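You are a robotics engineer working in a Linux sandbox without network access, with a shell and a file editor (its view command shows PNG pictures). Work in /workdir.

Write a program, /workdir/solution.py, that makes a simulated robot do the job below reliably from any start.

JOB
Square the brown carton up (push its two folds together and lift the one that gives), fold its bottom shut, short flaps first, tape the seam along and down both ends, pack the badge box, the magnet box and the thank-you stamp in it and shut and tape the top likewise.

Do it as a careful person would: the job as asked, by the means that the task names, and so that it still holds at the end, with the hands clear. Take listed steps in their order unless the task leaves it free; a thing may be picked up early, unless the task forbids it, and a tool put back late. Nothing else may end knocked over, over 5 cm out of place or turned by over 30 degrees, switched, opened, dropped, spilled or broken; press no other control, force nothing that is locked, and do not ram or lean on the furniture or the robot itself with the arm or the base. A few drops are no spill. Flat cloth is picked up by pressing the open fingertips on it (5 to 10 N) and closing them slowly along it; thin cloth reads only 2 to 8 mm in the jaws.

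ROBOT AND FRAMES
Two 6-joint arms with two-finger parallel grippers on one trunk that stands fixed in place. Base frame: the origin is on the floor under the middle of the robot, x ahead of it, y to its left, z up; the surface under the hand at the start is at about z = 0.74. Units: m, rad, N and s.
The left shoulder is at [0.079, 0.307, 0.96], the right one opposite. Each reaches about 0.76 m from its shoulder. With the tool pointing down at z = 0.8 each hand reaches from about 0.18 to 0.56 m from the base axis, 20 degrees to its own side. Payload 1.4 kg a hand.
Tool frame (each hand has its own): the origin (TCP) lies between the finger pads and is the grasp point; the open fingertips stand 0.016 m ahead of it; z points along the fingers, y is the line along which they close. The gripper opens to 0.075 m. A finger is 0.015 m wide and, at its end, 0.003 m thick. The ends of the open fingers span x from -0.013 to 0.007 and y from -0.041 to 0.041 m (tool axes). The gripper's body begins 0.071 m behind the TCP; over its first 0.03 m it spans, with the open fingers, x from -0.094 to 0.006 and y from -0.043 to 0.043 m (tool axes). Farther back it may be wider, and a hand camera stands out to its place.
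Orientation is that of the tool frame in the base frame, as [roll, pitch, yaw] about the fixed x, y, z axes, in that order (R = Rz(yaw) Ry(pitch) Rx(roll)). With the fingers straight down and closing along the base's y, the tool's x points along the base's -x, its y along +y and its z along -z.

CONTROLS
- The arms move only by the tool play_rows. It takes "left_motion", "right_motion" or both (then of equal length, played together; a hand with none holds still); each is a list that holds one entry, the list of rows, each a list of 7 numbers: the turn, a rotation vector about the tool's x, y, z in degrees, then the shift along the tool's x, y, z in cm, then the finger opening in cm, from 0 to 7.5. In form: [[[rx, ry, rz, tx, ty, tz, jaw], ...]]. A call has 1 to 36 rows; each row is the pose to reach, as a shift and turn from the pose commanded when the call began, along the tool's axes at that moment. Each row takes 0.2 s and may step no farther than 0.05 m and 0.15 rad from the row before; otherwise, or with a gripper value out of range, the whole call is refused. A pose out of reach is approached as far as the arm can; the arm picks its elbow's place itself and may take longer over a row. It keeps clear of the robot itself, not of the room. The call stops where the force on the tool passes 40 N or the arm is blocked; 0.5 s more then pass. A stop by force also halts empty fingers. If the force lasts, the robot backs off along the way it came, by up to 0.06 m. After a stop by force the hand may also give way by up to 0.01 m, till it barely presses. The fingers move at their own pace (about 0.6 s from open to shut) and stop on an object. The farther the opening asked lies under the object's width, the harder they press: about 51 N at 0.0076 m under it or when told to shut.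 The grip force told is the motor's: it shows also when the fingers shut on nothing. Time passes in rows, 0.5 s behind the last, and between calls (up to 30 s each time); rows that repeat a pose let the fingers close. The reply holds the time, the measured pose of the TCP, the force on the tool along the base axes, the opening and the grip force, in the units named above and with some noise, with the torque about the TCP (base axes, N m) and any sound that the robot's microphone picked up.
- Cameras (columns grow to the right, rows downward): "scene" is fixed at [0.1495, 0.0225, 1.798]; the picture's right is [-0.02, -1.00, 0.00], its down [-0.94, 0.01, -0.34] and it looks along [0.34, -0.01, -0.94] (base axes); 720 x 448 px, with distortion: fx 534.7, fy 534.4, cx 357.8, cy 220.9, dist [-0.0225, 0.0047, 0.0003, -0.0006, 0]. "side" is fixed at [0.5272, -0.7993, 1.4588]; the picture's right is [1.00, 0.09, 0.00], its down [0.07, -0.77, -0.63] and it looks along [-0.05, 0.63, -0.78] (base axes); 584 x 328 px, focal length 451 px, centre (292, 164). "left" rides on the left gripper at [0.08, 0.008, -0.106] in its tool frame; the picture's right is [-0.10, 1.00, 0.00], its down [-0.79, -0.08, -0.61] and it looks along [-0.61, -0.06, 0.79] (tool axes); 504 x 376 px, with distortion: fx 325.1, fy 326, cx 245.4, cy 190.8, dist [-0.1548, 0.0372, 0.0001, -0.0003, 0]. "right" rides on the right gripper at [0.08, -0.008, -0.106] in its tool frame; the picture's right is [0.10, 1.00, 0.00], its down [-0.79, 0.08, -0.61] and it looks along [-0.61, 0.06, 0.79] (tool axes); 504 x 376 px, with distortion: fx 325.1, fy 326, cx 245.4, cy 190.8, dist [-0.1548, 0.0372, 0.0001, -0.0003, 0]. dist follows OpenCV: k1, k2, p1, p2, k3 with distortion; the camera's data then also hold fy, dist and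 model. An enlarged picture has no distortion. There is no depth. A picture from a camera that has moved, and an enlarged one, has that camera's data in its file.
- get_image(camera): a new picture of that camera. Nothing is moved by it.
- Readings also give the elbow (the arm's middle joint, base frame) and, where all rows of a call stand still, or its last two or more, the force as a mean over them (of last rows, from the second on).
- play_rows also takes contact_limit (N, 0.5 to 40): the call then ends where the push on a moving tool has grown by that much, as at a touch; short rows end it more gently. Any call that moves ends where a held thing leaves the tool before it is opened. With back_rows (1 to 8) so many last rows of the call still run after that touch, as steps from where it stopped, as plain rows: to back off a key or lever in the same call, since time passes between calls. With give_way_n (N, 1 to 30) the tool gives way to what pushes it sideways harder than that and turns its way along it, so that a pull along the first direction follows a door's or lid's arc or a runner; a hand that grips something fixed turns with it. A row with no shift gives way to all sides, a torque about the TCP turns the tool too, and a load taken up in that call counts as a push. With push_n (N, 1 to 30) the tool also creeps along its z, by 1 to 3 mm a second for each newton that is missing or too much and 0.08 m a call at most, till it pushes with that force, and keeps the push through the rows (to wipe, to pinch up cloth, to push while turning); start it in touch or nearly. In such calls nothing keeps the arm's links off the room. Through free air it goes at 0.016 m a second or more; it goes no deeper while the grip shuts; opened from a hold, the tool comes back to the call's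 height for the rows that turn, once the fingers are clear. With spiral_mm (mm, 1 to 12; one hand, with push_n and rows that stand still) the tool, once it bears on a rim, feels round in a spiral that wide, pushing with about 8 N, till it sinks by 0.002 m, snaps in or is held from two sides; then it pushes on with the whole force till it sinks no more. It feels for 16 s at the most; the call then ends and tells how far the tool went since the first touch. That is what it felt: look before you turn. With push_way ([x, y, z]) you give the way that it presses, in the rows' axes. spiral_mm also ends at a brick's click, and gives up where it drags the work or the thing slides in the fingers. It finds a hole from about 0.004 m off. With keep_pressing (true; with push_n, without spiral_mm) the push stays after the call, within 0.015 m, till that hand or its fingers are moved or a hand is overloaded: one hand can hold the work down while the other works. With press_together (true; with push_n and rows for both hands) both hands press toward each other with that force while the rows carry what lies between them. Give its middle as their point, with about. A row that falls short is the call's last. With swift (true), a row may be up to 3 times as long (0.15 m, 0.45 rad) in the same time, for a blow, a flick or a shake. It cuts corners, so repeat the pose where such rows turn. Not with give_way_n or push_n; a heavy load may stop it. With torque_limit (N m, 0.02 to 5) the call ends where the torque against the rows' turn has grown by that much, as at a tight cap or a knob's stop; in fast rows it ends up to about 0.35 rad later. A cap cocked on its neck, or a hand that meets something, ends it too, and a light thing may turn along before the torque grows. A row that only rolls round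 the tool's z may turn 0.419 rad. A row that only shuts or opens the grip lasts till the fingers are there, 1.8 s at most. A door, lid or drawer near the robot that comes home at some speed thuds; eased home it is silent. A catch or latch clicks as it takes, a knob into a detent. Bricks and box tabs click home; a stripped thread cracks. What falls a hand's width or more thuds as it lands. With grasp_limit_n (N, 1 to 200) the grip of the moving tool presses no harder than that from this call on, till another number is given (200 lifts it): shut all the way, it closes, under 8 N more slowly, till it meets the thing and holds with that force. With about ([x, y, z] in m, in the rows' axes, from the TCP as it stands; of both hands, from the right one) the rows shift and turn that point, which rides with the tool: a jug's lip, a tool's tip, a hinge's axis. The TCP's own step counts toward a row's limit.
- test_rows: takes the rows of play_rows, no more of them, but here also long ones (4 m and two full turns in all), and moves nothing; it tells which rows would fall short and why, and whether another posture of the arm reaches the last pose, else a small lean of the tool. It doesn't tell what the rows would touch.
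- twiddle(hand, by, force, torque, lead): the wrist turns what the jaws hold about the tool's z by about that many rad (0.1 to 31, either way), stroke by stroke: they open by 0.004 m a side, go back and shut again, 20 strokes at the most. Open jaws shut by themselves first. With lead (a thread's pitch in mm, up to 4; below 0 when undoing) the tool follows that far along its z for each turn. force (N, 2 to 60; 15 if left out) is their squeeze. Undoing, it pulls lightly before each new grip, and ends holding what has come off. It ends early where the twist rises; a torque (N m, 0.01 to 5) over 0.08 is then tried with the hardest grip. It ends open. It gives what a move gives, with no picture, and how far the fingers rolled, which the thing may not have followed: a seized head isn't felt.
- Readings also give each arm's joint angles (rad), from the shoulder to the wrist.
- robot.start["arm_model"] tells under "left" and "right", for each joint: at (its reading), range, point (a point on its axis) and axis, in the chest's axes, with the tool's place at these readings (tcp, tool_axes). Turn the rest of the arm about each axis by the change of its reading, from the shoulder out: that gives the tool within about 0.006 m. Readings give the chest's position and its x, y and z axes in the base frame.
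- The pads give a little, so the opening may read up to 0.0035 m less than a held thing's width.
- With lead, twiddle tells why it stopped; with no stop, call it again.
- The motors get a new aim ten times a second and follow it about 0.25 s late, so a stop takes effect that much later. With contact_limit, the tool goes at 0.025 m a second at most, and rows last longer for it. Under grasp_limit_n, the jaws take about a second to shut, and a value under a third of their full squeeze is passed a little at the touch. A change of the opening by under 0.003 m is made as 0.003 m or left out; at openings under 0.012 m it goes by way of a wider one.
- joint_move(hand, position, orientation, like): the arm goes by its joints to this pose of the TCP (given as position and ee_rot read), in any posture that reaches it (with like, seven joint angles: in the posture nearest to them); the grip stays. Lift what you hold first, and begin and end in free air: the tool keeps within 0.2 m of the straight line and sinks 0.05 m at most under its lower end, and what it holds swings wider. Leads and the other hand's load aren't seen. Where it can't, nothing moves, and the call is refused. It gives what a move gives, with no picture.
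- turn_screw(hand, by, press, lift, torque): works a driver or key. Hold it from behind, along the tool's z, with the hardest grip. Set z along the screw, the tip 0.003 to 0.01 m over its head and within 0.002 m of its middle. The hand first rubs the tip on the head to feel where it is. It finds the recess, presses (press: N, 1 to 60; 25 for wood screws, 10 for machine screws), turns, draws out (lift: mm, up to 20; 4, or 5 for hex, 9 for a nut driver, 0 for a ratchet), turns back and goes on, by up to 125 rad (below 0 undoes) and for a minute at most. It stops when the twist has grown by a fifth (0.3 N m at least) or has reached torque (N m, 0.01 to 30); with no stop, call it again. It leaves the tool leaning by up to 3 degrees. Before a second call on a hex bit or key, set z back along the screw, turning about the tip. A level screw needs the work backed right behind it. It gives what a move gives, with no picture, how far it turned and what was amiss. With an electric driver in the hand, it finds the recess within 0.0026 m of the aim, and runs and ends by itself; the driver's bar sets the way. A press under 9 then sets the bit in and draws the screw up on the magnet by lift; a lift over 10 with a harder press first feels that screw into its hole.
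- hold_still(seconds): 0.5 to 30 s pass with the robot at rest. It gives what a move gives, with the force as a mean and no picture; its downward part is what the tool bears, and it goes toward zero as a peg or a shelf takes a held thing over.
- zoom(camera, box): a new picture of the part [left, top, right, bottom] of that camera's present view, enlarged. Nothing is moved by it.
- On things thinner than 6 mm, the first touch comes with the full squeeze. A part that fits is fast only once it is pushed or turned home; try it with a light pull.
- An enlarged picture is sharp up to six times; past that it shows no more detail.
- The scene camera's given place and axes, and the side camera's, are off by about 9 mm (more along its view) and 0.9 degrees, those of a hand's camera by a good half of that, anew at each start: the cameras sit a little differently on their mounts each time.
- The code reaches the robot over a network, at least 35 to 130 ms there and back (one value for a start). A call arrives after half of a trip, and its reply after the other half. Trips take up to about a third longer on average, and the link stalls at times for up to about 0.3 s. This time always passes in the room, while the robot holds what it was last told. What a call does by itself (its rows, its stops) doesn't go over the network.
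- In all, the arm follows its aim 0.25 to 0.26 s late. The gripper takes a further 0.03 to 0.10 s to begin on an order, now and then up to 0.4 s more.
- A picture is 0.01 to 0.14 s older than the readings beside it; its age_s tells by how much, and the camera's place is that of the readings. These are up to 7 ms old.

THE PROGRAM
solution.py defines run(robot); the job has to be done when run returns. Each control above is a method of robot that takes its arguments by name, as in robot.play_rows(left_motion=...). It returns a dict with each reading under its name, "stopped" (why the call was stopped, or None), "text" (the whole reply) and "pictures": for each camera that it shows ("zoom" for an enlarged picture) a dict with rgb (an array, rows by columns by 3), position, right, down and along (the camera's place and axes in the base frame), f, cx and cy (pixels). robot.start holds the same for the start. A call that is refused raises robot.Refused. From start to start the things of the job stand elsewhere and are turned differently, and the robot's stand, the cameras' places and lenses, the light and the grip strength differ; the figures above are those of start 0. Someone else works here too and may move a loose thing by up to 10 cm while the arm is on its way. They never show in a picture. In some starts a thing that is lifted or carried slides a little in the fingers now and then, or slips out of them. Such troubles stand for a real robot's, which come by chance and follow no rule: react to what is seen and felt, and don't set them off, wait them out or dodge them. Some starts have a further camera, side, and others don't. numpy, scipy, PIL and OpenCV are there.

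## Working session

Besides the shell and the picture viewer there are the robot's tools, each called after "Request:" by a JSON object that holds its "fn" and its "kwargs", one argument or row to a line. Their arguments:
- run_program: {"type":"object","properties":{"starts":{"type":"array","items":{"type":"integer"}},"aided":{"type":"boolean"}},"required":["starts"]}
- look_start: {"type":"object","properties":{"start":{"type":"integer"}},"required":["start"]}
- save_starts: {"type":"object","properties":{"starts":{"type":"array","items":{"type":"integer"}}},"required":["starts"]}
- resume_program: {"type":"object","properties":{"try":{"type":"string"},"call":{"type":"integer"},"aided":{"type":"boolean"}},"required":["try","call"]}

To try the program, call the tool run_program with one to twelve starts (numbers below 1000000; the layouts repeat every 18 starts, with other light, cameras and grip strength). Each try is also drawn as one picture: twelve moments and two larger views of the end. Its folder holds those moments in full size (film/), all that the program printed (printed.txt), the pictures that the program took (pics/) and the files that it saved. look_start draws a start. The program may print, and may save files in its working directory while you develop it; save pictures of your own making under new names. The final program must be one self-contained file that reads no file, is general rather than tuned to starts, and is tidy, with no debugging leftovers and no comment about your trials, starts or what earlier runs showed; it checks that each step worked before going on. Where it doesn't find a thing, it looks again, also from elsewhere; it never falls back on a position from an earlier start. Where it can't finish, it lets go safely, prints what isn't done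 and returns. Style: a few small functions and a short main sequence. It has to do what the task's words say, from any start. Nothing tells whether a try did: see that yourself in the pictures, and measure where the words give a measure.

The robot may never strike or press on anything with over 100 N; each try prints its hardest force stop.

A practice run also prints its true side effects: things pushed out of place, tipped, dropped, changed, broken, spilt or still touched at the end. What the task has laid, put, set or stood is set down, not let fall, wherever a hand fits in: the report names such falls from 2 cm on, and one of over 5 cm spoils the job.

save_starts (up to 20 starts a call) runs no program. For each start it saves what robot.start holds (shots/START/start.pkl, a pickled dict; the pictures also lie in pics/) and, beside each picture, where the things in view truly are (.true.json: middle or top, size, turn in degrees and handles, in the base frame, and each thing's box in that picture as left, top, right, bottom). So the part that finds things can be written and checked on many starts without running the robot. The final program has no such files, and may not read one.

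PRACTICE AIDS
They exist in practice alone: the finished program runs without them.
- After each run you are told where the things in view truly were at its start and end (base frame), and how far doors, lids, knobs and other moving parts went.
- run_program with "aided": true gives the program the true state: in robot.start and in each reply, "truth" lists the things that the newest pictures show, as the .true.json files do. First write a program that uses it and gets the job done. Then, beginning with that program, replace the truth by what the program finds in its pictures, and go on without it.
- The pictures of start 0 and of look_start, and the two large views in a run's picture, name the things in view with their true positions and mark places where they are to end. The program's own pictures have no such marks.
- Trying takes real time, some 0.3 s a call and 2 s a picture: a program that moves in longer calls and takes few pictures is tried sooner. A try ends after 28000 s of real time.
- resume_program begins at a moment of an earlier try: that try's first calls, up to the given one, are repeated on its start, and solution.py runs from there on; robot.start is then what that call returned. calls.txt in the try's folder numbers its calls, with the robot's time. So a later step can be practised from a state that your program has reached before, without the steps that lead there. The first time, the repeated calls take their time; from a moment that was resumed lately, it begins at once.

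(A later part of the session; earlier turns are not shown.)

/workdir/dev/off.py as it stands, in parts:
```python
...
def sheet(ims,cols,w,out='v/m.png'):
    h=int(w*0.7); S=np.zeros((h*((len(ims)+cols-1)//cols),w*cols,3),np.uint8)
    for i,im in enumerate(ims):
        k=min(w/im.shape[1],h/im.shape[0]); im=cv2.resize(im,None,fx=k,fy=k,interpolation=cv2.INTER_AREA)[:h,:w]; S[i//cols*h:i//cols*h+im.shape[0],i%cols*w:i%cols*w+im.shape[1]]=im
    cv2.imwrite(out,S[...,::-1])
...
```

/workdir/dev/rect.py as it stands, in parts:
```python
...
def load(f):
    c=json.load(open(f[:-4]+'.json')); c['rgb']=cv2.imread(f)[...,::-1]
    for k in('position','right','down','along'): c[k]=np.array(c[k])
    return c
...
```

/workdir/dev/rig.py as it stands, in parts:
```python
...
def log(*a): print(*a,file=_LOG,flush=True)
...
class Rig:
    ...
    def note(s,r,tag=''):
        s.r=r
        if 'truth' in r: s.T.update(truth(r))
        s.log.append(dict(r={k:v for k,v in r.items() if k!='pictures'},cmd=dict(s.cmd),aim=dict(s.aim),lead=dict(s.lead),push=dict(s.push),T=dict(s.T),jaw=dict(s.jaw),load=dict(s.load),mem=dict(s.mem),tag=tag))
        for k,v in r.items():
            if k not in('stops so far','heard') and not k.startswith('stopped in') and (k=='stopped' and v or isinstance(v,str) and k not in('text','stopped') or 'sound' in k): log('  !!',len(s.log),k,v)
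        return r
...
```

```bash
cd /workdir; cat dev/see.py dev/off.py dev/t_cal2.py; cat m.py
```

```text
import cv2
TOP=0.74
CUBE=np.array([[i,j,k] for i in(-1,1) for j in(-1,1) for k in(-1,1)])/2
EDGES=np.array([(a,a|b) for a in range(8) for b in(1,2,4) if not a&b])
def cuboid(c,R,size): return np.asarray(c)+(CUBE*size)@R.T
def carton(c,R,theta=np.pi/2,bottom=(0,0,0,0),top=(0,0,0,0)):
    """R columns: long way, across (front to back), bottom to top. flaps: +x short, -x short, +y long, -y long"""
    e=np.array([np.cos(theta),np.sin(theta),0]); out=[]; flaps=[]
    for k,(mid,d,n,w,h) in enumerate(((0.11*X,e,np.cross(e,Z),0.15,0.094),(-0.11*X,e,np.cross(Z,e),0.15,0.094),(0.075*e,X,Y,0.22,0.101),(-0.075*e,X,-Y,0.22,0.101))):
        mid=mid+0.00175*n; out.append(cuboid(mid,np.column_stack([d,n,Z]),(w,0.0035,h)))
        for s,a in((-1,bottom[k]),(1,top[k])):
            f=s*Z*np.cos(a)-n*np.sin(a); flaps.append(cuboid(mid+s*h/2*Z+0.038*f,np.column_stack([d,np.cross(f,d),f]),(w-0.007,0.0035,0.075)))
    return np.asarray(c)+np.array(out+flaps)@R.T
def lying(x,y,yaw,theta,**k):
    """yaw: direction from bottom to top"""
    a=Rz(yaw)@X; return carton((x,y,TOP+0.0035+0.075*np.sin(theta)),np.column_stack([np.cross(a,Z),Z,-a])*[1,1,-1],theta,**k)
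class View:
    def __init__(s,pic,table=None):
        rgb=pic['rgb']; s.K=np.array([[pic['f'],0,pic['cx']],[0,pic.get('fy',pic['f']),pic['cy']],[0,0,1]])
        if pic.get('dist') is not None: rgb=cv2.undistort(rgb,s.K,np.array(pic['dist'],float))
        s.rgb=rgb; s.p=np.array(pic['position'],float); U,_,V=np.linalg.svd(np.column_stack([pic['right'],pic['down'],pic['along']])); s.R=U@V
        im=cv2.GaussianBlur(rgb.astype(np.float32),(0,0),0.8)+4; s.light=im.mean(2)
        s.warm=np.log(im[...,0]/im[...,2]); s.green=np.log(im[...,1]/np.sqrt(im[...,0]*im[...,2]))
        if table is None:
            ok=(s.light>50)&(np.abs(s.green)<0.1)&(s.warm>-0.6); low=np.percentile(s.warm[ok],3); ok&=s.warm<low+0.09
            table=np.median(s.warm[ok]),np.median(s.green[ok])
        s.table=table; s.warm-=table[0]; s.green-=table[1]
    def project(s,P,pose=None):
        p,R=pose or(s.p,s.R); d=(P-p)@R; return d[...,:2]/np.maximum(d[...,2:],0.01)*s.K[[0,1],[0,1]]+s.K[:2,2]
    def sample(s,im,uv):
        uv=uv.astype(np.float32); return cv2.remap(im,uv[...,0],uv[...,1],cv2.INTER_LINEAR,borderValue=np.nan if im.dtype==np.float32 else 0)
    def masks(s):
        s.bare=np.clip((0.15-s.warm)/0.06,0,1)*np.clip((s.warm+0.25)/0.1,0,1)*(np.abs(s.green)<0.1)*np.float32(1)
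        s.card=np.clip((s.warm-0.5)/0.15,0,1)*(np.abs(s.green)<0.15)*np.float32(1); return s
def silhouette(v,B,pose=None,gap=0.007):
    """points (box, corner, corner, share) on the outline of the boxes and their outward normals in the picture"""
    uv=v.project(B,pose); H,W=v.warm.shape; mask=np.zeros((2*H,2*W),np.uint8)
    for q in uv: cv2.fillConvexPoly(mask,cv2.convexHull(np.clip((q*2+0.5)*16,-2e6,2e6).astype(np.int32)),1,shift=4)
    n=np.ceil(np.linalg.norm(B[:,EDGES[:,0]]-B[:,EDGES[:,1]],axis=2)/gap-0.6).astype(int).ravel(); k=np.repeat(np.arange(n.size),n)
    t=(np.arange(k.size)-np.repeat(np.cumsum(n)-n,n)+0.5)/n[k]; b,(i,j)=k//12,EDGES[k%12].T
    p=v.project(B[b,i]+t[:,None]*(B[b,j]-B[b,i]),pose); d=uv[b,j]-uv[b,i]; N=d[:,::-1]*[1,-1]/(np.linalg.norm(d,axis=1)[:,None]+1e-9)
    N*=np.sign(((p-uv[b].mean(1))*N).sum(1))[:,None]
    def inside(o): q=np.round((p+o*N)*2+0.5).astype(int); return mask[np.clip(q[:,1],0,2*H-1),np.clip(q[:,0],0,2*W-1)]>0
    rim=np.einsum('nkc,nc->nk',uv[b]-p[:,None],N).max(1)<0.05
    ok=rim&~inside(1.0)&~inside(4)&(p>3).all(1)&(p<[W-4,H-4]).all(1)
    return (b[ok],i[ok],j[ok],t[ok]),p[ok],N[ok]
def find_edges(v,p,N,reach,inner):
    t=np.arange(-int(reach)-4,int(reach)+5.); uv=p[:,None]+t[:,None]*N[:,None]
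    a,b=(np.nan_to_num(v.sample(m,uv)) for m in(inner,v.bare))
    sc=np.minimum((a[:,:-8]+a[:,1:-7]+a[:,2:-6])/3,(b[:,6:-2]+b[:,7:-1]+b[:,8:])/3)
    k=np.argmax(sc-0.15*np.abs(t[4:-4])/reach,1); r=np.arange(len(p)); ok=sc[r,k]>0.55
    w=(a-b)[r[:,None],k[:,None]+np.arange(9)]
    return t[4:-4][k]+w.sum(1)/2,ok
def fit(views,model,x,sigma,reaches=(0.03,0.02,0.012,0.006,0.004,0.003),inner=lambda v:v.card):
    """model(x) -> boxes, camera poses"""
    x0=np.array(x,float); x=x0.copy(); sigma=np.array(sigma,float)
    for reach in reaches:
        B,poses=model(x); found=[]; total=0
        for v,pose in zip(views,poses):
            px=np.linalg.norm(B.mean((0,1))-(pose or(v.p,))[0])/v.K[0,0]; idx,p,N=silhouette(v,B,pose); total+=len(p)
            off,ok=find_edges(v,p,N,max(3,reach/px),inner(v)) if len(p) else(np.zeros(0),np.zeros(0,bool))
            found.append(([a[ok] for a in idx],(p+off[:,None]*N)[ok],N[ok],px))
        def miss(x):
            B,poses=model(x)
            return np.concatenate([((v.project(B[b,i]+t[:,None]*(B[b,j]-B[b,i]),pose)-q)*N).sum(1)*px for v,pose,((b,i,j,t),q,N,px) in zip(views,poses,found)])
        r=miss(x); J=np.column_stack([(miss(x+1e-3*d)-r)/1e-3 for d in np.diag(sigma)]); dx=np.zeros(len(x))
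        for scale in np.geomspace(reach,reach/4,5):
            e=r+J@dx; w=1/(1+(e/scale)**2)**2/max(reach/3,0.002)**2; A=J.T@(w[:,None]*J)
            dx=np.linalg.solve(A+np.eye(len(x)),-J.T@(w*r)-(x-x0)/sigma)
        x=x+dx*sigma
    good=np.abs(r+J@dx)<0.002
    return dict(x=x,info=A/sigma/sigma[:,None],sd=sigma*np.sqrt(np.diag(np.linalg.inv(A+np.eye(len(x))))),good=good.sum(),found=len(r),total=total,rms=np.sqrt(np.mean((r+J@dx)[good]**2)) if good.any() else 1,pts=[f[1] for f in found])
exec(open('dev/base.py').read()); exec(open('dev/see.py').read())
import glob,os
def loadpic(f):
    c=json.load(open(f[:-4]+'.json')); c['rgb']=np.ascontiguousarray(cv2.imread(f)[...,::-1]); return c
def runpics(d):
    """(pic, log entry) pairs"""
    L=[e for e in pickle.load(open(d+'/log.pkl','rb')) if e and e['tag']=='pic']
    fs=sorted([f for f in glob.glob(d+'/pics/*.png') if not os.path.basename(f).startswith('000')],key=lambda f:int(os.path.basename(f).split('_')[0]))
    out=[]; k=len(fs)
    for e in L[::-1]:
        want='zoom' if e['box'] is not None else e['cam']; k-=1
        while k>=0 and not fs[k].endswith(want+'.png'): k-=1
        out.append((fs[k],e))
    return out[::-1]
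def draw(v,B,pose=None,pts=None,scale=1):
    im=cv2.resize(v.rgb,None,fx=scale,fy=scale)
    for q in silhouette(v,B,pose)[1]: cv2.circle(im,tuple(np.round((q+0.5)*scale-0.5).astype(int).tolist()),1,(255,0,0),-1)
    if pts is not None:
        for q in pts: cv2.circle(im,tuple(np.round((q+0.5)*scale-0.5).astype(int).tolist()),1,(0,255,0),-1)
    return im
def sheet(ims,cols,w,out='v/m.png'):
    h=int(w*0.7); S=np.zeros((h*((len(ims)+cols-1)//cols),w*cols,3),np.uint8)
    for i,im in enumerate(ims):
        k=min(w/im.shape[1],h/im.shape[0]); im=cv2.resize(im,None,fx=k,fy=k,interpolation=cv2.INTER_AREA)[:h,:w]; S[i//cols*h:i//cols*h+im.shape[0],i%cols*w:i%cols*w+im.shape[1]]=im
    cv2.imwrite(out,S[...,::-1])
def true_flat(T):
    P=[];Q=[]
    for k,q in(('c',(-0.075,0)),('c back wall',(0.075,0)),('c left wall',(-0.11,0)),('c back top flap',(0.075,0.0888)),('c back bottom flap',(0.075,-0.0888)),('c front top flap',(-0.075,0.0888)),('c front bottom flap',(-0.075,-0.0888)),('c left top flap',(-0.11,0.085)),('c left bottom flap',(-0.11,-0.085))):
        if k in T: P.append(T[k]['centre'][:2]); Q.append((q[1],-q[0]))
    P=np.array(P);Q=np.array(Q); zp=(P-P.mean(0))@[1,1j]; zq=(Q-Q.mean(0))@[1,1j]; yaw=np.angle((zp*zq.conj()).sum())
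    return (*(P.mean(0)-Rz(yaw)[:2,:2]@Q.mean(0)),yaw)
exec(open('dev/base.py').read())
res=pickle.load(open('/tmp/cal.pkl','rb'))
def grav(h,q):
    p,R,P,ax=fk(h,q,True); pts=[((P[1]+P[2])/2,1.2,2),((P[2]+P[3])/2,1.0,3),((P[3]+P[4])/2,0.45,4),(P[4]+0.02*R[:,2],0.4,5),(p-0.09*R[:,2]-0.03*R[:,0],0.7,6)]
    return np.array([sum(ax[j]@np.cross(c-P[j],-9.81*m*Z) for c,m,n in pts if n>j) for j in range(6)])
def terms(r,names):
    J=jac(r['h'],r['q']); R=r['R']; g=grav(r['h'],r['q']); qc=ik(r['h'],*r['cmd'])[0]; out=[]; sg=[]
    Rt=np.kron(np.eye(2),R); sk=lambda v:np.cross(np.eye(3),v)
    for n in names:
        if n=='off': out.append(J); sg+=[0.03]*6
        if n=='cam': out.append(Rt@np.block([[np.eye(3),sk([0.08,0,-0.106])],[np.zeros((3,3)),np.eye(3)]])); sg+=[0.004]*3+[0.008]*3
        if n=='flex': out.append((J*g)[:,1:]); sg+=[0.005,0.005,0.02,0.02,0.05]
        if n=='lash': out.append((J*np.tanh(g/0.05))[:,1:]); sg+=[0.01]*5
        if n=='dir': out.append(J*np.tanh((qc-r['q'])/0.002)); sg+=[0.01]*6
        if n=='gain': out.append(J*(r['q']-[0,0,1.7,0.5,1.57,0])); sg+=[0.01]*6
        if n=='sin': out+= [J*np.sin(r['q']),J*np.cos(r['q'])]; sg+=[0.01]*12
        if n=='base': out.append(np.block([[np.eye(3),-sk(r['p']-[0.06,0.3*(1 if r['h']=='left' else -1),0.96])],[np.zeros((3,3)),np.eye(3)]])); sg+=[0.004]*3+[0.01]*3
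    return np.hstack(out),np.array(sg)
if __name__=='__main__':
  for names in (['cam'],['off','cam'],['off','cam','flex'],['off','cam','lash'],['off','cam','dir'],['off','cam','gain'],['off','cam','base'],['off','cam','flex','lash'],['off','cam','flex','base'],['off','cam','flex','gain'],['off','cam','flex','lash','base','gain']):
    print(names); line=''
    for st in(1,2,5):
        for h in('left','right'):
            D=[r for r in res if r['st']==st and r['h']==h and r['good']>0.8*r['found'] and r['good']>40]; w=np.ones(len(D))
            for it in range(4):
                A=0;b=0
                for r,wi in zip(D,w): M,sg=terms(r,names); I=r['info']*wi; A=A+M.T@I@M; b=b+M.T@I@r['x']
                th=np.linalg.solve(A+np.diag(1/sg**2),b)
                e=np.array([np.sqrt((d:=r['x']-terms(r,names)[0]@th)@r['info']@d/r['good'])*2 for r in D]); w=1/(1+(e/np.median(e)/2)**2)
            line+=f' {st}{h[0]}({len(D)}) {np.median(e):.2f}/{np.sort(e)[-2]:.2f}'
            if names in(['off','cam','flex','base'],): sd=np.sqrt(np.diag(np.linalg.inv(A*8+np.diag(1/sg**2)))); f=lambda th:(np.round(th[:6]/D2R,1),np.round(th[6:9]*1000),np.round(th[9:12]/D2R,1),np.round(th[12:17]/D2R,2),np.round(th[17:20]*1000),np.round(th[20:]/D2R,1)); print('   ',st,h[0],*f(th)); (st,h)==(5,'right') and print('   sd',*f(sd))
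    print('   ',line)
#!/usr/bin/env python3
# montage: m.py [-r run] [-c cols] [-w width] [-s start] [-e end] [-k pattern]
import sys,glob,os,argparse
from PIL import Image,ImageDraw
a=argparse.ArgumentParser(); a.add_argument('-r',default=None); a.add_argument('-c',type=int,default=3); a.add_argument('-w',type=int,default=500)
a.add_argument('-s',type=int,default=0); a.add_argument('-e',type=int,default=None); a.add_argument('-k',default=''); a.add_argument('-o',default='v/m.png'); a.add_argument('-d',default='pics'); a.add_argument('-i',default=None); a.add_argument('-t',type=int,default=1)
a=a.parse_args()
runs=sorted(glob.glob('runs/*'),key=lambda s:int(os.path.basename(s).split('_')[0]))
d=runs[-1] if a.r is None else [r for r in runs if int(os.path.basename(r).split('_')[0])==int(a.r)][0]
fs=[f for f in glob.glob(f'{d}/{a.d}/*.png') if not os.path.basename(f).startswith('000_') and any(k in os.path.basename(f) for k in a.k.split(','))]
def key(f):
    b=os.path.basename(f).split('_')[0]
    return (int(b) if b.isdigit() else 0,f)
fs.sort(key=key)
fs=fs[a.s:a.e:a.t] if a.i is None else [fs[int(i)] for i in a.i.split(',')]
h=int(a.w*0.66); n=len(fs); rows=(n+a.c-1)//a.c
W=Image.new('RGB',(a.w*min(a.c,n),h*rows))
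for i,f in enumerate(fs):
    im=Image.open(f).convert('RGB'); k=min(a.w/im.width,h/im.height); im=im.resize((int(im.width*k),int(im.height*k)),Image.LANCZOS)
    ImageDraw.Draw(im).text((3,3),os.path.basename(f)[:-4],fill=(255,255,0))
    W.paste(im,((i%a.c)*a.w,(i//a.c)*h))
W.save(a.o); print(d,n,W.size)
```

View /workdir/start0/pics/000_scene.png

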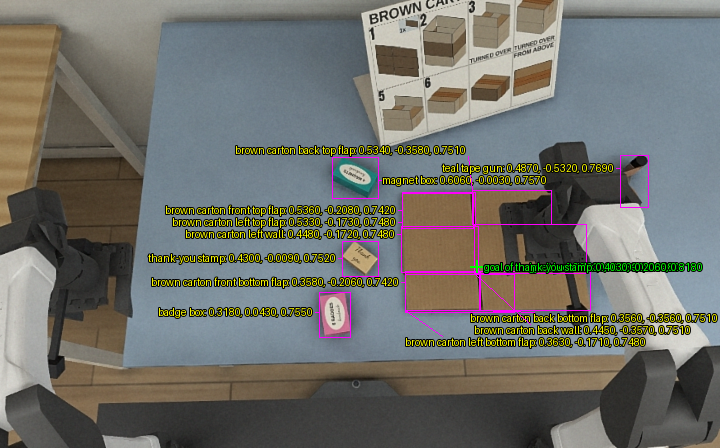

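```bash
cd /workdir; cat dev/e27.py; cat dev/t_cal.py; for i in 19 20 21 22 23 24 25 26; do echo "--- e$i"; cat dev/e$i.py; done; ls runs | tail -60 | tr '\n' ' '
```

```text
def run(robot):
    g=Rig(robot); g.strict=False; rng=np.random.default_rng(0)
    for h in HANDS: g.by(h,0.05*Z)
    home(g); g.pic('scene'); c,u=flat(g); g.zoom_at('scene',c,0.4)
    for h in HANDS:
        s=SIDE[h]; n=0; sh=np.array([0.06,0.3*s,0.96])
        while n<20:
            p=np.array([rng.uniform(0.22,0.5),c[1]+rng.uniform(-0.05,0.3)*s,rng.uniform(0.88,1.1)]); z=unit(c+rng.normal(0,0.06,3)*[1,1,0]-p+rng.normal(0,0.05,3))
            R=frame(z,rng.normal(0,1,3)); q,m=ik(h,p,R); cam=p+R@[0.08,0,-0.106]; al=R@[-0.61,0,0.79]; d=c-cam
            if m<0.1 or unit(d)@unit(al+0.3*R@[0.79,0,0.61])<0.93 or cam[2]<0.93 or np.linalg.norm(d)<0.27 or np.hypot(*(p-sh)[:2])<0.2: continue
            try: g.jump(h,p,R)
            except robot.Refused: continue
            n+=1; g.note(robot.hold_still(seconds=0.5)); g.pic(h)
        g.jump(h,np.array([0.3,0.36*s,1.06]),frame(lean(X,25),Y))
    g.save()
exec(open('dev/off.py').read())
res=[]; ims=[]
for st in(1,2,5):
    P=runpics(f'runs/052_start{st}'); T=P[-1][1]['T']; c=true_flat(T); B=lying(*c,2*D2R)
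    items=np.array([cuboid(T[n]['centre'],Rz(T[n]['yaw']*D2R),np.array(T[n]['size'])-0.001) for n in('badge box','magnet box','thank-you stamp')]); B=np.concatenate([B,items])
    for f,e in [p for p in P if p[1]["cam"] in("left","right")]:
        h=e['cam']; v=View(loadpic(f)).masks(); tcp=np.array(e['r'][h+'_position'])
        v.card=np.maximum(v.card,np.clip((np.abs(v.green)-0.12)/0.1,0,1))
        model=lambda x:(B,[(tcp+x[:3]+rv(x[3:])@(v.p-tcp),rv(x[3:])@v.R)])
        F=fit([v],model,np.zeros(6),[0.012]*3+[0.06]*3,(0.05,0.04,0.03,0.02,0.012,0.006,0.004,0.003))
        x=F['x']; R=rpy(e['r'][h+'_ee_rot']); res.append(dict(st=st,h=h,q=jq(e['r'],h),p=tcp,R=R,cmd=e['cmd'][h],**F))
        if st==1: print(h[0],np.round(x[:3]*1000),np.round(x[3:]/D2R,1),'tool',np.round(R.T@x[:3]*1000),np.round(R.T@x[3:]/D2R,1),'sd',np.round(F['sd'][:3]*1000),np.round(F['sd'][3:]/D2R,1),F['good'],F['found'],F['total'],round(F['rms']*1000,2))
        if st==1: ims.append(draw(v,B,model(x)[1][0],F['pts'][0]))
pickle.dump(res,open('/tmp/cal.pkl','wb')); sheet(ims[::4],4,380)
--- e19
def run(robot):
    g=Rig(robot); B=Box(g,0.917); gun=Gun(g); t=-B.u; h='right'
    def wp(u,z,F=N0,al=50): return gun.wp(B.at(u,0.006,z),t,al,F)
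    def see(tag,p=B.at(-0.09,0,-0.01)):
        g.zoom_at('scene',p,0.2); g.zoom_at('side',p,0.16); cstate(g); gun.say(tag)
    g.play({'left':[(g.aim['left'][0]+0.02*Z+0.02*B.v,g.aim['left'][1],None,N0)]}); g.by('left',0.1*B.v+0.02*Z); cstate(g)
    g.go('left',*look_pose('left',B.at(0.1,0,-0.01),-B.v-0.55*B.u-0.5*Z,0.22),joint=True,hold=2); g.pic('left'); g.show('look')
    R=hold_frame(B,80,50)
    g.play({'left':[fing(B.at(0,0.12,0.06),R,N0,7.5)]},joint=True); g.play({'left':[fing(B.at(0,0.058,0.01),R,N0,7.5),fing(B.at(0,0.058,0.004),R,-16*Z,7.5)]},rows_min=3,hold=1); g.show('press')
    g.play({h:[wp(0.035,0.0115,-8*Z+3*t),wp(-0.1105,0.0115,-8*Z+3*t)]},step=0.008,hold=1); see('near end')
    g.play({h:[wp(-0.1105-0.0115*np.sin(a),0.0115*np.cos(a),-6*(t*np.sin(a)+Z*np.cos(a))+3*(t*np.cos(a)-Z*np.sin(a))) for a in(0.5,1.0,1.57)]},step=0.005,rows_min=2,hold=1); see('corner')
    g.play({h:[wp(-0.122,-0.05,-5*t-3*Z)]},step=0.005,hold=1); see('down')
    for al in(58,66,74):
        g.play({h:[wp(-0.122,-0.05,-6*t-3*Z,al)]},turn=0.03,hold=1); see(f'al {al}')
    g.play({h:[wp(-0.15,-0.05,N0,70)]},step=0.005,hold=1); see('off')
    g.save()
--- e20
def run(robot):
    g=Rig(robot); longs(g,Box(g,0.917)); g.save()
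--- e21
def run(robot):
    g=Rig(robot); B=Box(g,0.917); h='right'; R=hold_frame(B,58,55)
    g.play({'left':[fing(B.at(-0.052,0.008,0.008),R,-10*Z,7.5)]},hold=2); g.show('hold'); B=Box(g,0.917)
    g.play({'left':[fing(B.at(-0.052,0.004,0.008),R,-13*Z,7.5)]},hold=2); g.show('hold'); B=Box(g,0.917)
    gun=take_gun(g); g.play({h:[gun.wp(B.at(0.12,-0.2,0.05),-B.u,50)]},joint=True,turn=0.1); g.pic('scene'); K=Roll(g,gun,B); U=np.array([1.,0,0])
    K.go([(0.16,0,0.035)],72,step=0.03,gain=0); g.pic('right'); g.pic('scene'); K.go([(0.15,0,-0.05)],82,step=0.02,gain=0); K.go([(0.14,0,-0.05)],82); K.go([(0.135,0,-0.05)],82); g.pic('right'); g.pic('scene')
    K.go([(0.122,0,-0.05)],82,U,-2*U); K.go([(0.122,0,-0.05)],82,U,-2*U)
    for z,al in((-0.04,80),(-0.03,77),(-0.02,72),(-0.01,66),(0,60)): K.go([(0.122,0,z)],al,U,-2*U+1*Z)
    for a in(0.6,1.2):
        n=np.array([np.cos(a),0,np.sin(a)]); K.go([0.1105*U+0.0115*n],55,n,-2*n+1*np.cross(n,Y))
    for u in(0.1,0.085,0.07): K.go([(u,0,0.0115)],50,Z,-4*Z-2*U)
    g.pic('right'); g.zoom_at('scene',B.at(0.07,0,0),0.2); g.zoom_at('side',B.at(0.07,0,0),0.25); cstate(g); g.save()
--- e22
def run(robot):
    g=Rig(robot); B=Box(g,0.917); h='right'; gun=Gun(g,35,-0.05); K=Roll(g,gun,B); U=np.array([1.,0,0])
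    g.play({'left':[(g.aim['left'][0]+0.025*Z,g.aim['left'][1],None,N0)]}); g.by('left',0.1*B.v+0.01*Z); cstate(g)
    g.go('left',*look_pose('left',B.at(0.11,0,-0.02),-B.v-0.7*B.u-0.45*Z,0.2),joint=True,hold=2); g.pic('left'); g.show('look')
    R=hold_frame(B,85,50); B=Box(g,0.917); K.B=B; K.A=np.array([B.u,B.v,Z])
    g.play({'left':[fing(B.at(0,0.13,0.05),R,N0,7.5)]},joint=True); g.play({'left':[fing(B.at(0,0.064,0.02),R,N0,7.5),fing(B.at(0,0.064,0.004),R,-9*Z,7.5)]},rows_min=3,hold=1); g.show('press'); cstate(g)
    for u in np.arange(0.05,-0.11,-0.015): K.go([(u,0,0.0115)],47,Z,-4*Z-2*U)
    g.pic('right'); cstate(g)
    for a in(0.0,0.5,1.0,1.4):
        n=np.array([-np.sin(a),0,np.cos(a)]); K.go([-0.1105*U+0.0115*n],45,n,-2*n+1*np.cross(n,Y))
    for z in(-0.01,-0.02,-0.03,-0.04,-0.05,-0.06): K.go([(-0.122,0,z)],42,U,2*U-1*Z)
    g.zoom_at('scene',B.at(-0.07,0,0),0.2); g.zoom_at('side',B.at(-0.07,0,0),0.25); cstate(g); g.save()
--- e23
def run(robot):
    g=Rig(robot); B=Box(g,0.917); h='right'; gun=Gun(g,35,-0.05); K=Roll(g,gun,B); U=np.array([1.,0,0])
    g.zoom_at('scene',B.at(0.0,0,0),0.22)
    g.play({'left':[(g.aim['left'][0]+0.025*Z,g.aim['left'][1],None,N0)]}); g.by('left',0.1*B.v+0.01*Z); cstate(g)
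    g.go('left',*look_pose('left',B.at(-0.01,0,0),-B.v-0.3*B.u-1.0*Z,0.25),joint=True,hold=2); g.pic('left'); g.show('look'); g.zoom_at('scene',B.at(0.0,0,0),0.22); g.save()
--- e24
def run(robot):
    g=Rig(robot); B=Box(g,0.917); h='right'; gun=Gun(g,35,-0.05); K=Roll(g,gun,B); U=np.array([1.,0,0]); K.F=np.array([0.4,0.3,0])
    for u in(-0.08,-0.06,-0.04,-0.025): K.go([(u,0,0.0115)],47,Z,-3*Z)
    g.zoom_at('scene',B.at(0.0,0,0),0.22)
    for u,F in((-0.04,3),(-0.05,3),(-0.05,5),(-0.05,7),(-0.065,7),(-0.07,4),(-0.085,4),(-0.085,7),(-0.1,7),(-0.108,5)): K.go([(u,0,0.0115)],47,Z,-F*Z,tag=F)
    g.zoom_at('scene',B.at(0.0,0,0),0.22)
    K.go([(-0.118,0,0.008)],45,Z,-2*Z); K.go([(-0.126,0,0.0)],43,None,N0); K.go([(-0.125,0,-0.01)],42,None,N0)
    for z in(-0.015,-0.025,-0.035,-0.045,-0.055): K.go([(-0.122,0,z)],42,U,3*U)
    g.zoom_at('scene',B.at(-0.07,0,0),0.2); g.zoom_at('side',B.at(-0.07,0,0),0.25); cstate(g); g.save()
--- e25
def run(robot):
    g=Rig(robot); B=Box(g,0.917); h='right'; gun=Gun(g,35,-0.05); K=Roll(g,gun,B); U=np.array([1.,0,0])
    R=hold_frame(B,85,50); g.play({'left':[g.aim['left']+(None,wr(-16*Z,R))]},rows_min=3)
    for F in(4,5,6,7): K.go([(-0.122,0,-0.02)],42,U,F*U,tag=F)
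    for z in(-0.035,-0.05): K.go([(-0.122,0,z)],42,U,6*U)
    g.zoom_at('side',B.at(-0.1,0,-0.03),0.2)
    for al in(50,56,62,68): K.go([(-0.122,0,-0.05)],al,U,5*U,turn=0.03)
    g.zoom_at('side',B.at(-0.1,0,-0.03),0.2)
    K.F*=0
    for u,z in((-0.135,-0.05),(-0.15,-0.04),(-0.15,0),(-0.15,0.04),(-0.1,0.06)): K.go([(u,0,z)],55,gain=0); g.zoom_at('side',B.at(-0.1,0,-0.03),0.2)
    cstate(g); g.save()
--- e26
def run(robot):
    g=Rig(robot); B=Box(g,0.917); h='right'; gun=Gun(g,35,-0.05); K=Roll(g,gun,B); U=np.array([1.,0,0]); g.strict=False
    def test(tag,ex,v=0,F=7,u0=0.03):
        K.ex=np.array(ex,float); z=0.0115+0.025*abs(np.sin(ex[0]*D2R))
        K.go([(u0,v,z+0.002)],47,Z,-1*Z,step=0.02,gain=0.3,tag='.'); K.go([(u0,v,z)],47,Z,-F*Z,tag=tag); K.go([(u0-0.04,v,z)],47,Z,-F*Z,tag=tag)
    test('base',(0,0,0)); K.go([(0.03,0,0.0115)],47,Z,-7*Z,tag='back')
    for y in(12,20,30,-12,-20): test(f'yaw{y}',(0,0,y))
    for t in(8,15,25,-8,-15,-25): test(f'tilt{t}',(t,0,0))
    for v in(-0.012,-0.018,-0.024,0.015,0.021): test(f'v{v}',(0,0,0),v)
    g.save()
002_start12 003_start0 004_start13 005_start1 006_start1 007_start1 008_start1 009_start1 010_start1 011_start1 012_start1 013_start1 014_start1 015_start1 016_start1 017_start1 018_start1 019_start1 020_start1 021_start1 022_start1 023_start1 024_start1 025_start1 026_start1 027_start1 028_start1 029_start1 030_start1 031_start1 032_start1 033_start1 034_start1 035_start1 036_start1 037_start1 038_start1 039_start1 040_start1 041_start1 042_start1 043_start1 044_start1 045_start1 046_start1 047_start1 048_start1 049_start1 050_start1 051_start1 052_start1 052_start2 052_start5 
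```

```bash
cd /workdir; cat > /tmp/a.py <<'E'
exec(open('dev/off.py').read())
ims=[]
for s in range(18):
    P=pickle.load(open(f'shots/{s}/start.pkl','rb'))['pictures']; im=P['scene']['rgb'].copy(); cv2.putText(im,f"{s} {im.shape[1]}x{im.shape[0]} f{P['scene']['f']:.0f} {'S' if 'side' in P else ''}",(5,30),0,1,(255,0,0),2); ims.append(im)
sheet(ims,4,480)
E
python3 /tmp/a.py
```

```text
(no output)
```

View /workdir/v/m.png

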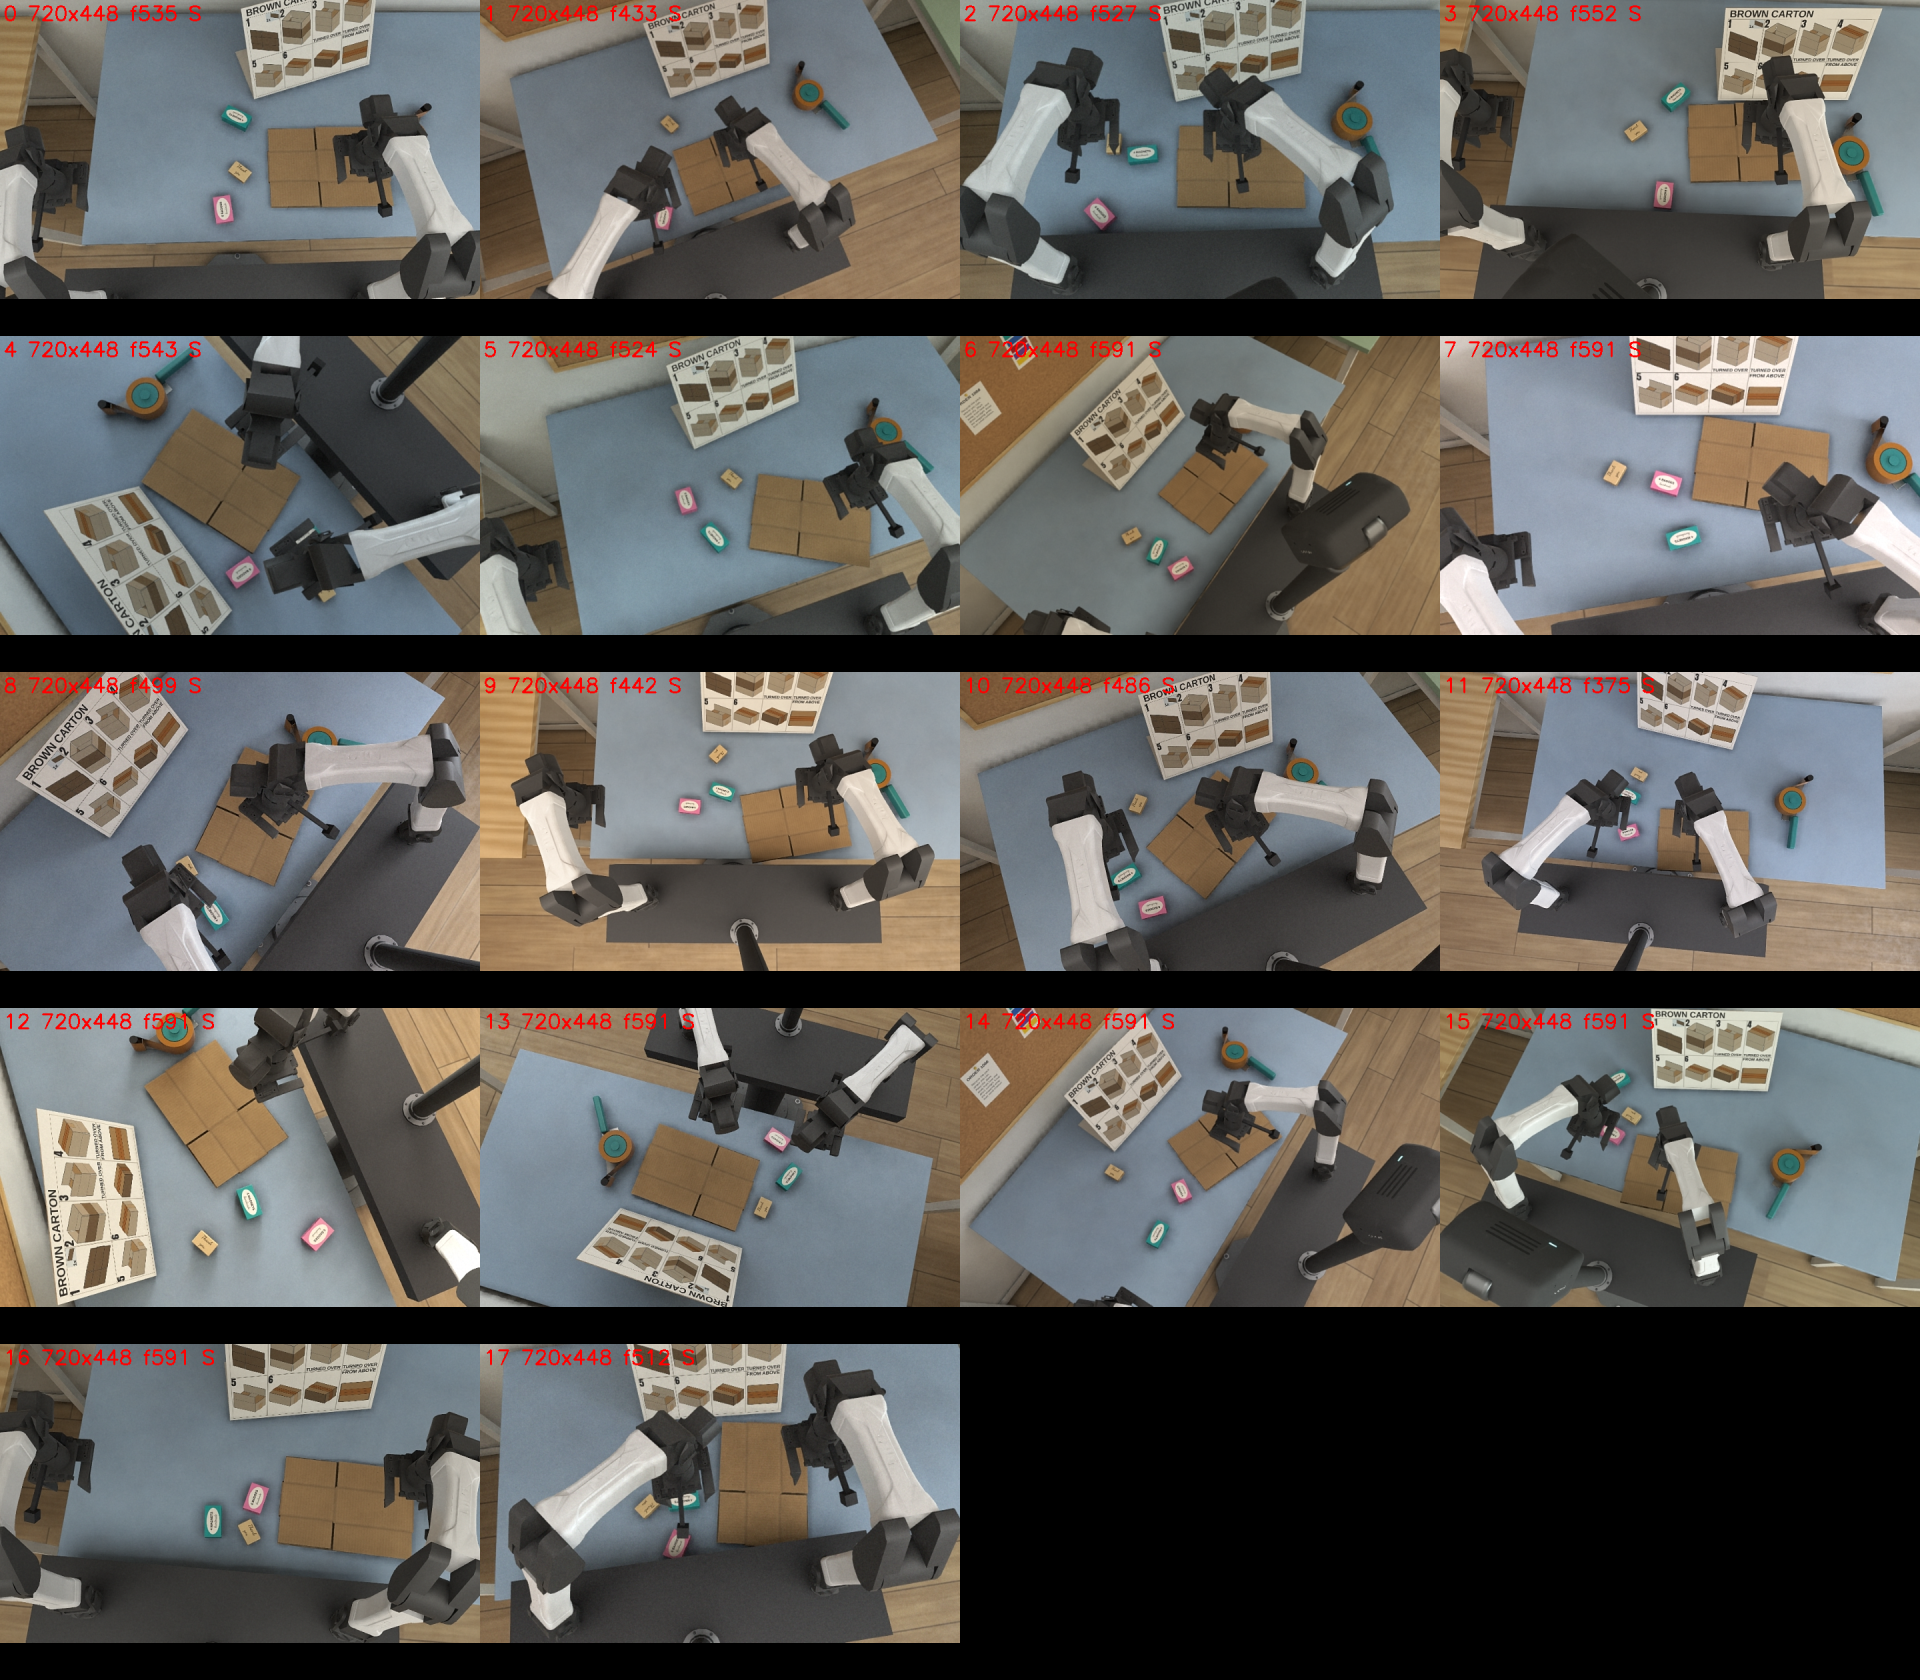

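```bash
cd /workdir; python3 - <<'E'
import pickle,glob,collections,json
seen={}
for f in glob.glob('runs/*/log.pkl'):
    try: L=pickle.load(open(f,'rb'))
    except Exception as e: continue
    for e in L:
        if not e: continue
        for k,v in e['r'].items():
            if k in('text','truth'): continue
            kk=''.join(c for c in k if not c.isdigit())
            if k=='stopped': kk='stopped:'+''.join(c for c in str(v) if not c.isdigit())[:60]
            if kk not in seen: seen[kk]=(k,str(v)[:260])
for k,v in seen.items(): print(v)
E
head -c 900 runs/052_start1/calls.txt; ls runs/052_start1/pics | head -8; cat runs/052_start1/pics/$(ls runs/052_start1/pics | grep zoom.json | head -1); cat shots/1/pics/000_scene.json | head -c 700; python3 - <<'E'
import pickle
L=pickle.load(open('/workdir/dev/lay.pkl','rb'))
print(type(L),len(L)); T=L[0]
for k,v in T.items(): print(k,str(v)[:230])
E
```

```text
1 1.0 s play_rows
2 2.0 s play_rows
3 4.6 s play_rows
4 4.6 s get_image
5 4.7 s get_image
6 4.8 s get_image
7 4.9 s zoom
8 6.2 s joint_move
9 7.3 s hold_still
10 7.4 s get_image
11 8.3 s joint_move
12 9.4 s hold_still
13 9.5 s get_image
14 10.6 s joint_move
15 11.7 s hold_still
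16 11.8 s get_image
17 13.3 s joint_move
18 14.3 s hold_still
19 14.4 s get_image
20 15.5 s joint_move
21 16.5 s hold_still
22 16.6 s get_image
23 18.0 s joint_move
24 19.1 s hold_still
25 19.2 s get_image
26 20.4 s joint_move
27 21.4 s hold_still
28 21.5 s get_image
29 22.7 s joint_move
30 23.8 s hold_still
31 23.8 s get_image
32 25.5 s joint_move
33 26.6 s hold_still
34 26.6 s get_image
35 28.2 s joint_move
36 29.2 s hold_still
37 29.3 s get_image
38 30.2 s joint_move
39 31.3 s hold_still
40 31.4 s get_image
41 33.2 s joint_move
42 34.3 s hold_still
43 34.4 s get_image
44 35.7 s joint_move
45 36.8 s hold_still
4000_left.json
000_left.png
000_right.json
000_right.png
000_scene.json
000_scene.png
000_side.json
000_side.png
{"position": [0.2158, -0.0834, 1.791], "right": [-0.3379, -0.9412, 0.0], "down": [-0.9193, 0.33, -0.2145], "along": [0.2019, -0.0725, -0.9767], "f": 1319.8, "cx": 282.4, "cy": 155.6, "age_s": 0.084}{"position": [0.2158, -0.0834, 1.791], "right": [-0.3379, -0.9412, 0.0], "down": [-0.9193, 0.33, -0.2145], "along": [0.2019, -0.0725, -0.9767], "f": 432.8, "cx": 357.8, "cy": 220.9, "fy": 432.6, "dist": [-0.0225, 0.0047, 0.0003, -0.0006, 0], "model": "radial", "age_s": 0.093}<class 'dict'> 18
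badge box {'name': 'badge box', 'centre': [0.318, 0.043, 0.755], 'size': [0.075, 0.05, 0.03], 'yaw': 7.0, 'tilt': 0, 'foot_top_z': [0.74, 0.77]}
c inside {'name': 'brown carton inside', 'top': [0.403, -0.206, 0.818], 'size': [0.208, 0.138], 'yaw': -91.0}
magnet box {'name': 'magnet box', 'centre': [0.606, -0.003, 0.757], 'size': [0.085, 0.045, 0.035], 'yaw': 60.0, 'tilt': 0, 'foot_top_z': [0.74, 0.775], 'box': [-24, 245, 38, 294]}
thank-you stamp {'name': 'thank-you stamp', 'centre': [0.43, -0.009, 0.752], 'size': [0.06, 0.04, 0.025], 'yaw': -129.0, 'tilt': 0, 'foot_top_z': [0.74, 0.765]}
c back bottom flap {'name': 'brown carton back bottom flap', 'centre': [0.356, -0.356, 0.751], 'handles': [[0.326, -0.391, 0.751]], 'moves': 'turns', 'axis': [-0.01, -1.0, 0.0], 'pivot': [0.394, -0.356, 0.751], 'now': 0.0, 'shut_open': [90.0, 0.0]}
c front bottom flap {'name': 'brown carton front bottom flap', 'centre': [0.358, -0.206, 0.742], 'handles': [[0.329, -0.17, 0.742]], 'moves': 'turns', 'axis': [0.01, 1.0, 0.0], 'pivot': [0.397, -0.206, 0.742], 'now': 0.0, 'shut_open': [90.0, 0.0]}
c right bottom flap {'name': 'brown carton right bottom flap', 'centre': [0.36, -0.391, 0.744], 'handles': [[0.33, -0.366, 0.744]], 'moves': 'turns', 'axis': [0.01, 1.0, -0.03], 'pivot': [0.398, -0.391, 0.744], 'now': -0.0, 'shut_open': [90.0, 0.0]}
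c back wall {'name': 'brown carton back wall', 'centre': [0.445, -0.357, 0.751], 'moves': 'turns', 'axis': [-1.0, 0.01, 0.0], 'pivot': [0.444, -0.467, 0.749], 'now': 178.0, 'shut_open': [90.0, 0.0]}
c left bottom flap {'name': 'brown carton left bottom flap', 'centre': [0.363, -0.171, 0.748], 'handles': [[0.333, -0.194, 0.749]], 'moves': 'turns', 'axis': [-0.01, -1.0, 0.03], 'pivot': [0.401, -0.171, 0.748], 'now': 0.0, 'shut_open': [90.0, 0.0]}
c right wall {'name': 'brown carton right wall', 'centre': [0.445, -0.392, 0.744], 'moves': 'turns', 'axis': [-1.0, 0.01, 0.0], 'pivot': [0.446, -0.317, 0.743], 'now': 2.0, 'shut_open': [90.0, 0.0]}
c left wall {'name': 'brown carton left wall', 'centre': [0.448, -0.172, 0.748], 'moves': 'turns', 'axis': [-1.0, 0.01, 0.0], 'pivot': [0.447, -0.247, 0.749], 'now': 2.0, 'shut_open': [90.0, 0.0]}
c back top flap {'name': 'brown carton back top flap', 'centre': [0.534, -0.358, 0.751], 'handles': [[0.564, -0.358, 0.751]], 'moves': 'turns', 'axis': [0.01, 1.0, 0.0], 'pivot': [0.496, -0.357, 0.751], 'now': 0.0, 'shut_open': [90.0, 0.0]}
c front top flap {'name': 'brown carton front top flap', 'centre': [0.536, -0.208, 0.742], 'handles': [[0.566, -0.208, 0.742]], 'moves': 'turns', 'axis': [-0.01, -1.0, 0.0], 'pivot': [0.498, -0.208, 0.742], 'now': 0.0, 'shut_open': [90.0, 0.0]}
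c left top flap {'name': 'brown carton left top flap', 'centre': [0.533, -0.173, 0.748], 'handles': [[0.562, -0.173, 0.748]], 'moves': 'turns', 'axis': [0.01, 1.0, -0.03], 'pivot': [0.494, -0.172, 0.748], 'now': 0.0, 'shut_open': [90.0, 0.0]}
teal tape gun {'name': 'teal tape gun', 'centre': [0.487, -0.532, 0.769], 'size': [0.307, 0.125, 0.058], 'yaw': -9.0, 'tilt': 0, 'foot_top_z': [0.74, 0.798], 'handles': [[0.392, -0.534, 0.769]]}Traceback (most recent call last):
  File "<stdin>", line 8, in <module>
KeyError: 'r'
```

```bash
cd /workdir; python3 - <<'E'
import pickle,glob,collections,json
seen={}
for f in glob.glob('runs/*/log.pkl'):
    try: L=pickle.load(open(f,'rb'))
    except Exception as e: continue
    for e in L:
        if not e or 'r' not in e: continue
        for k,v in e['r'].items():
            if k in('text','truth'): continue
            kk=''.join(c for c in k if not c.isdigit())
            if k=='stopped': kk='stopped:'+''.join(c for c in str(v) if not c.isdigit())[:60]
            if kk not in seen: seen[kk]=(k,str(v)[:300])
for k,v in seen.items(): print(v)
import numpy as np
L=pickle.load(open('/workdir/dev/lay.pkl','rb'))
for s,T in L.items(): print(s,[(tuple(np.round(np.array(T[n]['centre'][:2])*1000).astype(int).tolist()),int(T[n]['yaw'])) for n in('badge box','magnet box','thank-you stamp','teal tape gun','c') if n in T])
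E
```

```text
('stopped', 'None')
('time', '3.4')
('left_position', '[0.3511, 0.0032, 0.7749]')
('left_ee_rot', '[-2.885, -0.004, -3.134]')
('left_ft_force', '[1.0, -0.8, 0.8]')
('left_mean force', '[-0.06, -0.25, 0.57]')
('left_moment', '[0.08, 0.02, 0.0]')
('left_finger_gap', '0.0')
('left_gripper_force', '45.8')
('left_joint angles', '[0.649, 0.759, 0.0, 1.656, 0.572, 1.365, 0.672]')
('left_elbow', '[0.2209, 0.1779, 1.1521]')
('right_position', '[0.3547, -0.4128, 0.7732]')
('right_ee_rot', '[2.527, -0.007, -3.135]')
('right_ft_force', '[-0.2, 0.0, 1.6]')
('right_mean force', '[0.31, -0.02, 0.68]')
('right_moment', '[-0.03, 0.09, 0.0]')
('right_finger_gap', '0.0')
('right_gripper_force', '43.1')
('right_joint angles', '[-0.55, 0.878, 0.0, 1.573, 1.052, 1.063, -0.649]')
('right_elbow', '[0.2501, -0.4171, 1.1289]')
("left joints allow a turn about the tool's z of", '[2.793, -1.396]')
("right joints allow a turn about the tool's z of", '[2.793, -1.396]')
('chest position', '[0.0001, 0.0001, 0.9599]')
('chest axes', '[[1.0, 0.0, 0.0], [0.0, 1.0, 0.0], [0.0, 0.0, 1.0]]')
('stopped', 'stopped in row 7 (right hand): the arm was blocked (hand on something outside); the commanded pose is now the measured one')
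('stops so far', '1')
('stopped in row 7 (right hand)', 'the arm was blocked (hand on something outside); the commanded pose is now the measured one')
('taken', '')
('arm_model', "{'left': {'at': [0.79517, 0.34034, 0.0, 1.35734, 1.42942, 1.55195, 0.77911], 'range': [[-2.58309, 3.01942], [-1.53589, 2.05949], [0.0, 0.0], [0.03491, 3.05433], [-1.53589, 1.53589], [0.03491, 3.10669], [-2.05949, 2.05949]], 'point': [[0.06, 0.3, -0.0409], [0.074, 0.2857, 0.0], [0.074, 0.2857, 0.0], ")
('heard', 'rip')
('right hand out of reach, approached as far as the arm can', "row 2 (row 2: the arm would meet the robot's body; short by 0.021 m and 0.087 rad)")
('stopped', 'stopped in row 5 (left hand): the force on the tool passed its limit at 52 N (the readings are from after the stop); the commanded pose is now the measured one')
('stopped in row 5 (left hand)', 'the force on the tool passed its limit at 52 N (the readings are from after the stop); the commanded pose is now the measured one')
('stopped', 'stopped in row 9 (left hand): the arm was blocked (hand on something outside); the commanded pose is now the measured one')
('the left forearm leant on something, up to 5 N', '')
('left hand out of reach, approached as far as the arm can', 'row 3 (row 3: the arm would meet the other arm; short by 0.005 m and 0.035 rad)')
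('stopped', 'stopped in row 3 (right hand): the held thing left the tool; the commanded pose is now the measured one')
('stopped', 'stopped in row 3 (left hand): the held thing left the tool; the commanded pose is now the measured one')
0 [((318, 43), 7), ((606, -3), 60), ((430, -9), -129), ((487, -532), -9)]
1 [((262, 81), 151), ((373, 115), -135), ((578, -41), -154), ((479, -595), 20), ((357, -127), -89)]
2 [((228, 263), -136), ((398, 148), -85), ((436, 236), -2), ((365, -61), -92)]
3 [((222, -19), 176), ((536, -42), -45), ((417, 77), -50), ((329, -584), 15)]
4 [((528, 114), -4), ((347, 152), -2), ((393, 279), 84), ((397, -436), 2), ((392, -45), -72)]
5 [((568, 63), -179), ((428, 13), 23), ((595, -97), -149), ((556, -662), 19)]
6 [((285, 66), 67), ((387, 64), 105), ((496, 74), -113), ((404, -586), 10), ((393, -212), -94)]
7 [((475, 119), -116), ((320, 97), 96), ((527, 254), -36), ((508, -85), -108)]
8 [((437, 274), -1), ((332, 185), -15), ((470, 141), -20), ((378, -427), 25), ((396, -49), -75)]
9 [((369, 185), 85), ((422, 69), -109), ((566, 84), 137), ((456, -505), 28)]
10 [((246, 251), 80), ((365, 293), 99), ((577, 172), -45), ((409, -388), 14), ((362, 53), -65)]
11 [((312, 106), -67), ((463, 123), 70), ((556, 92), 66), ((303, -123), -87)]
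12 [((310, 207), 26), ((451, 61), 89), ((601, 120), 119), ((445, -499), 24), ((426, -145), -75)]
13 [((316, 66), -110), ((428, 133), -24), ((549, 76), 171), ((513, -88), -95)]
14 [((451, -10), -33), ((436, 163), 96), ((701, 60), -178)]
15 [((413, 148), 78), ((611, 204), 142), ((498, 107), 74), ((330, -55), -84)]
16 [((366, -77), -15), ((292, 34), 5), ((272, -66), -148), ((385, -610), 9), ((371, -258), -92)]
17 [((206, 41), -30), ((327, 9), 89), ((327, 112), 128), ((433, -545), -8)]
```

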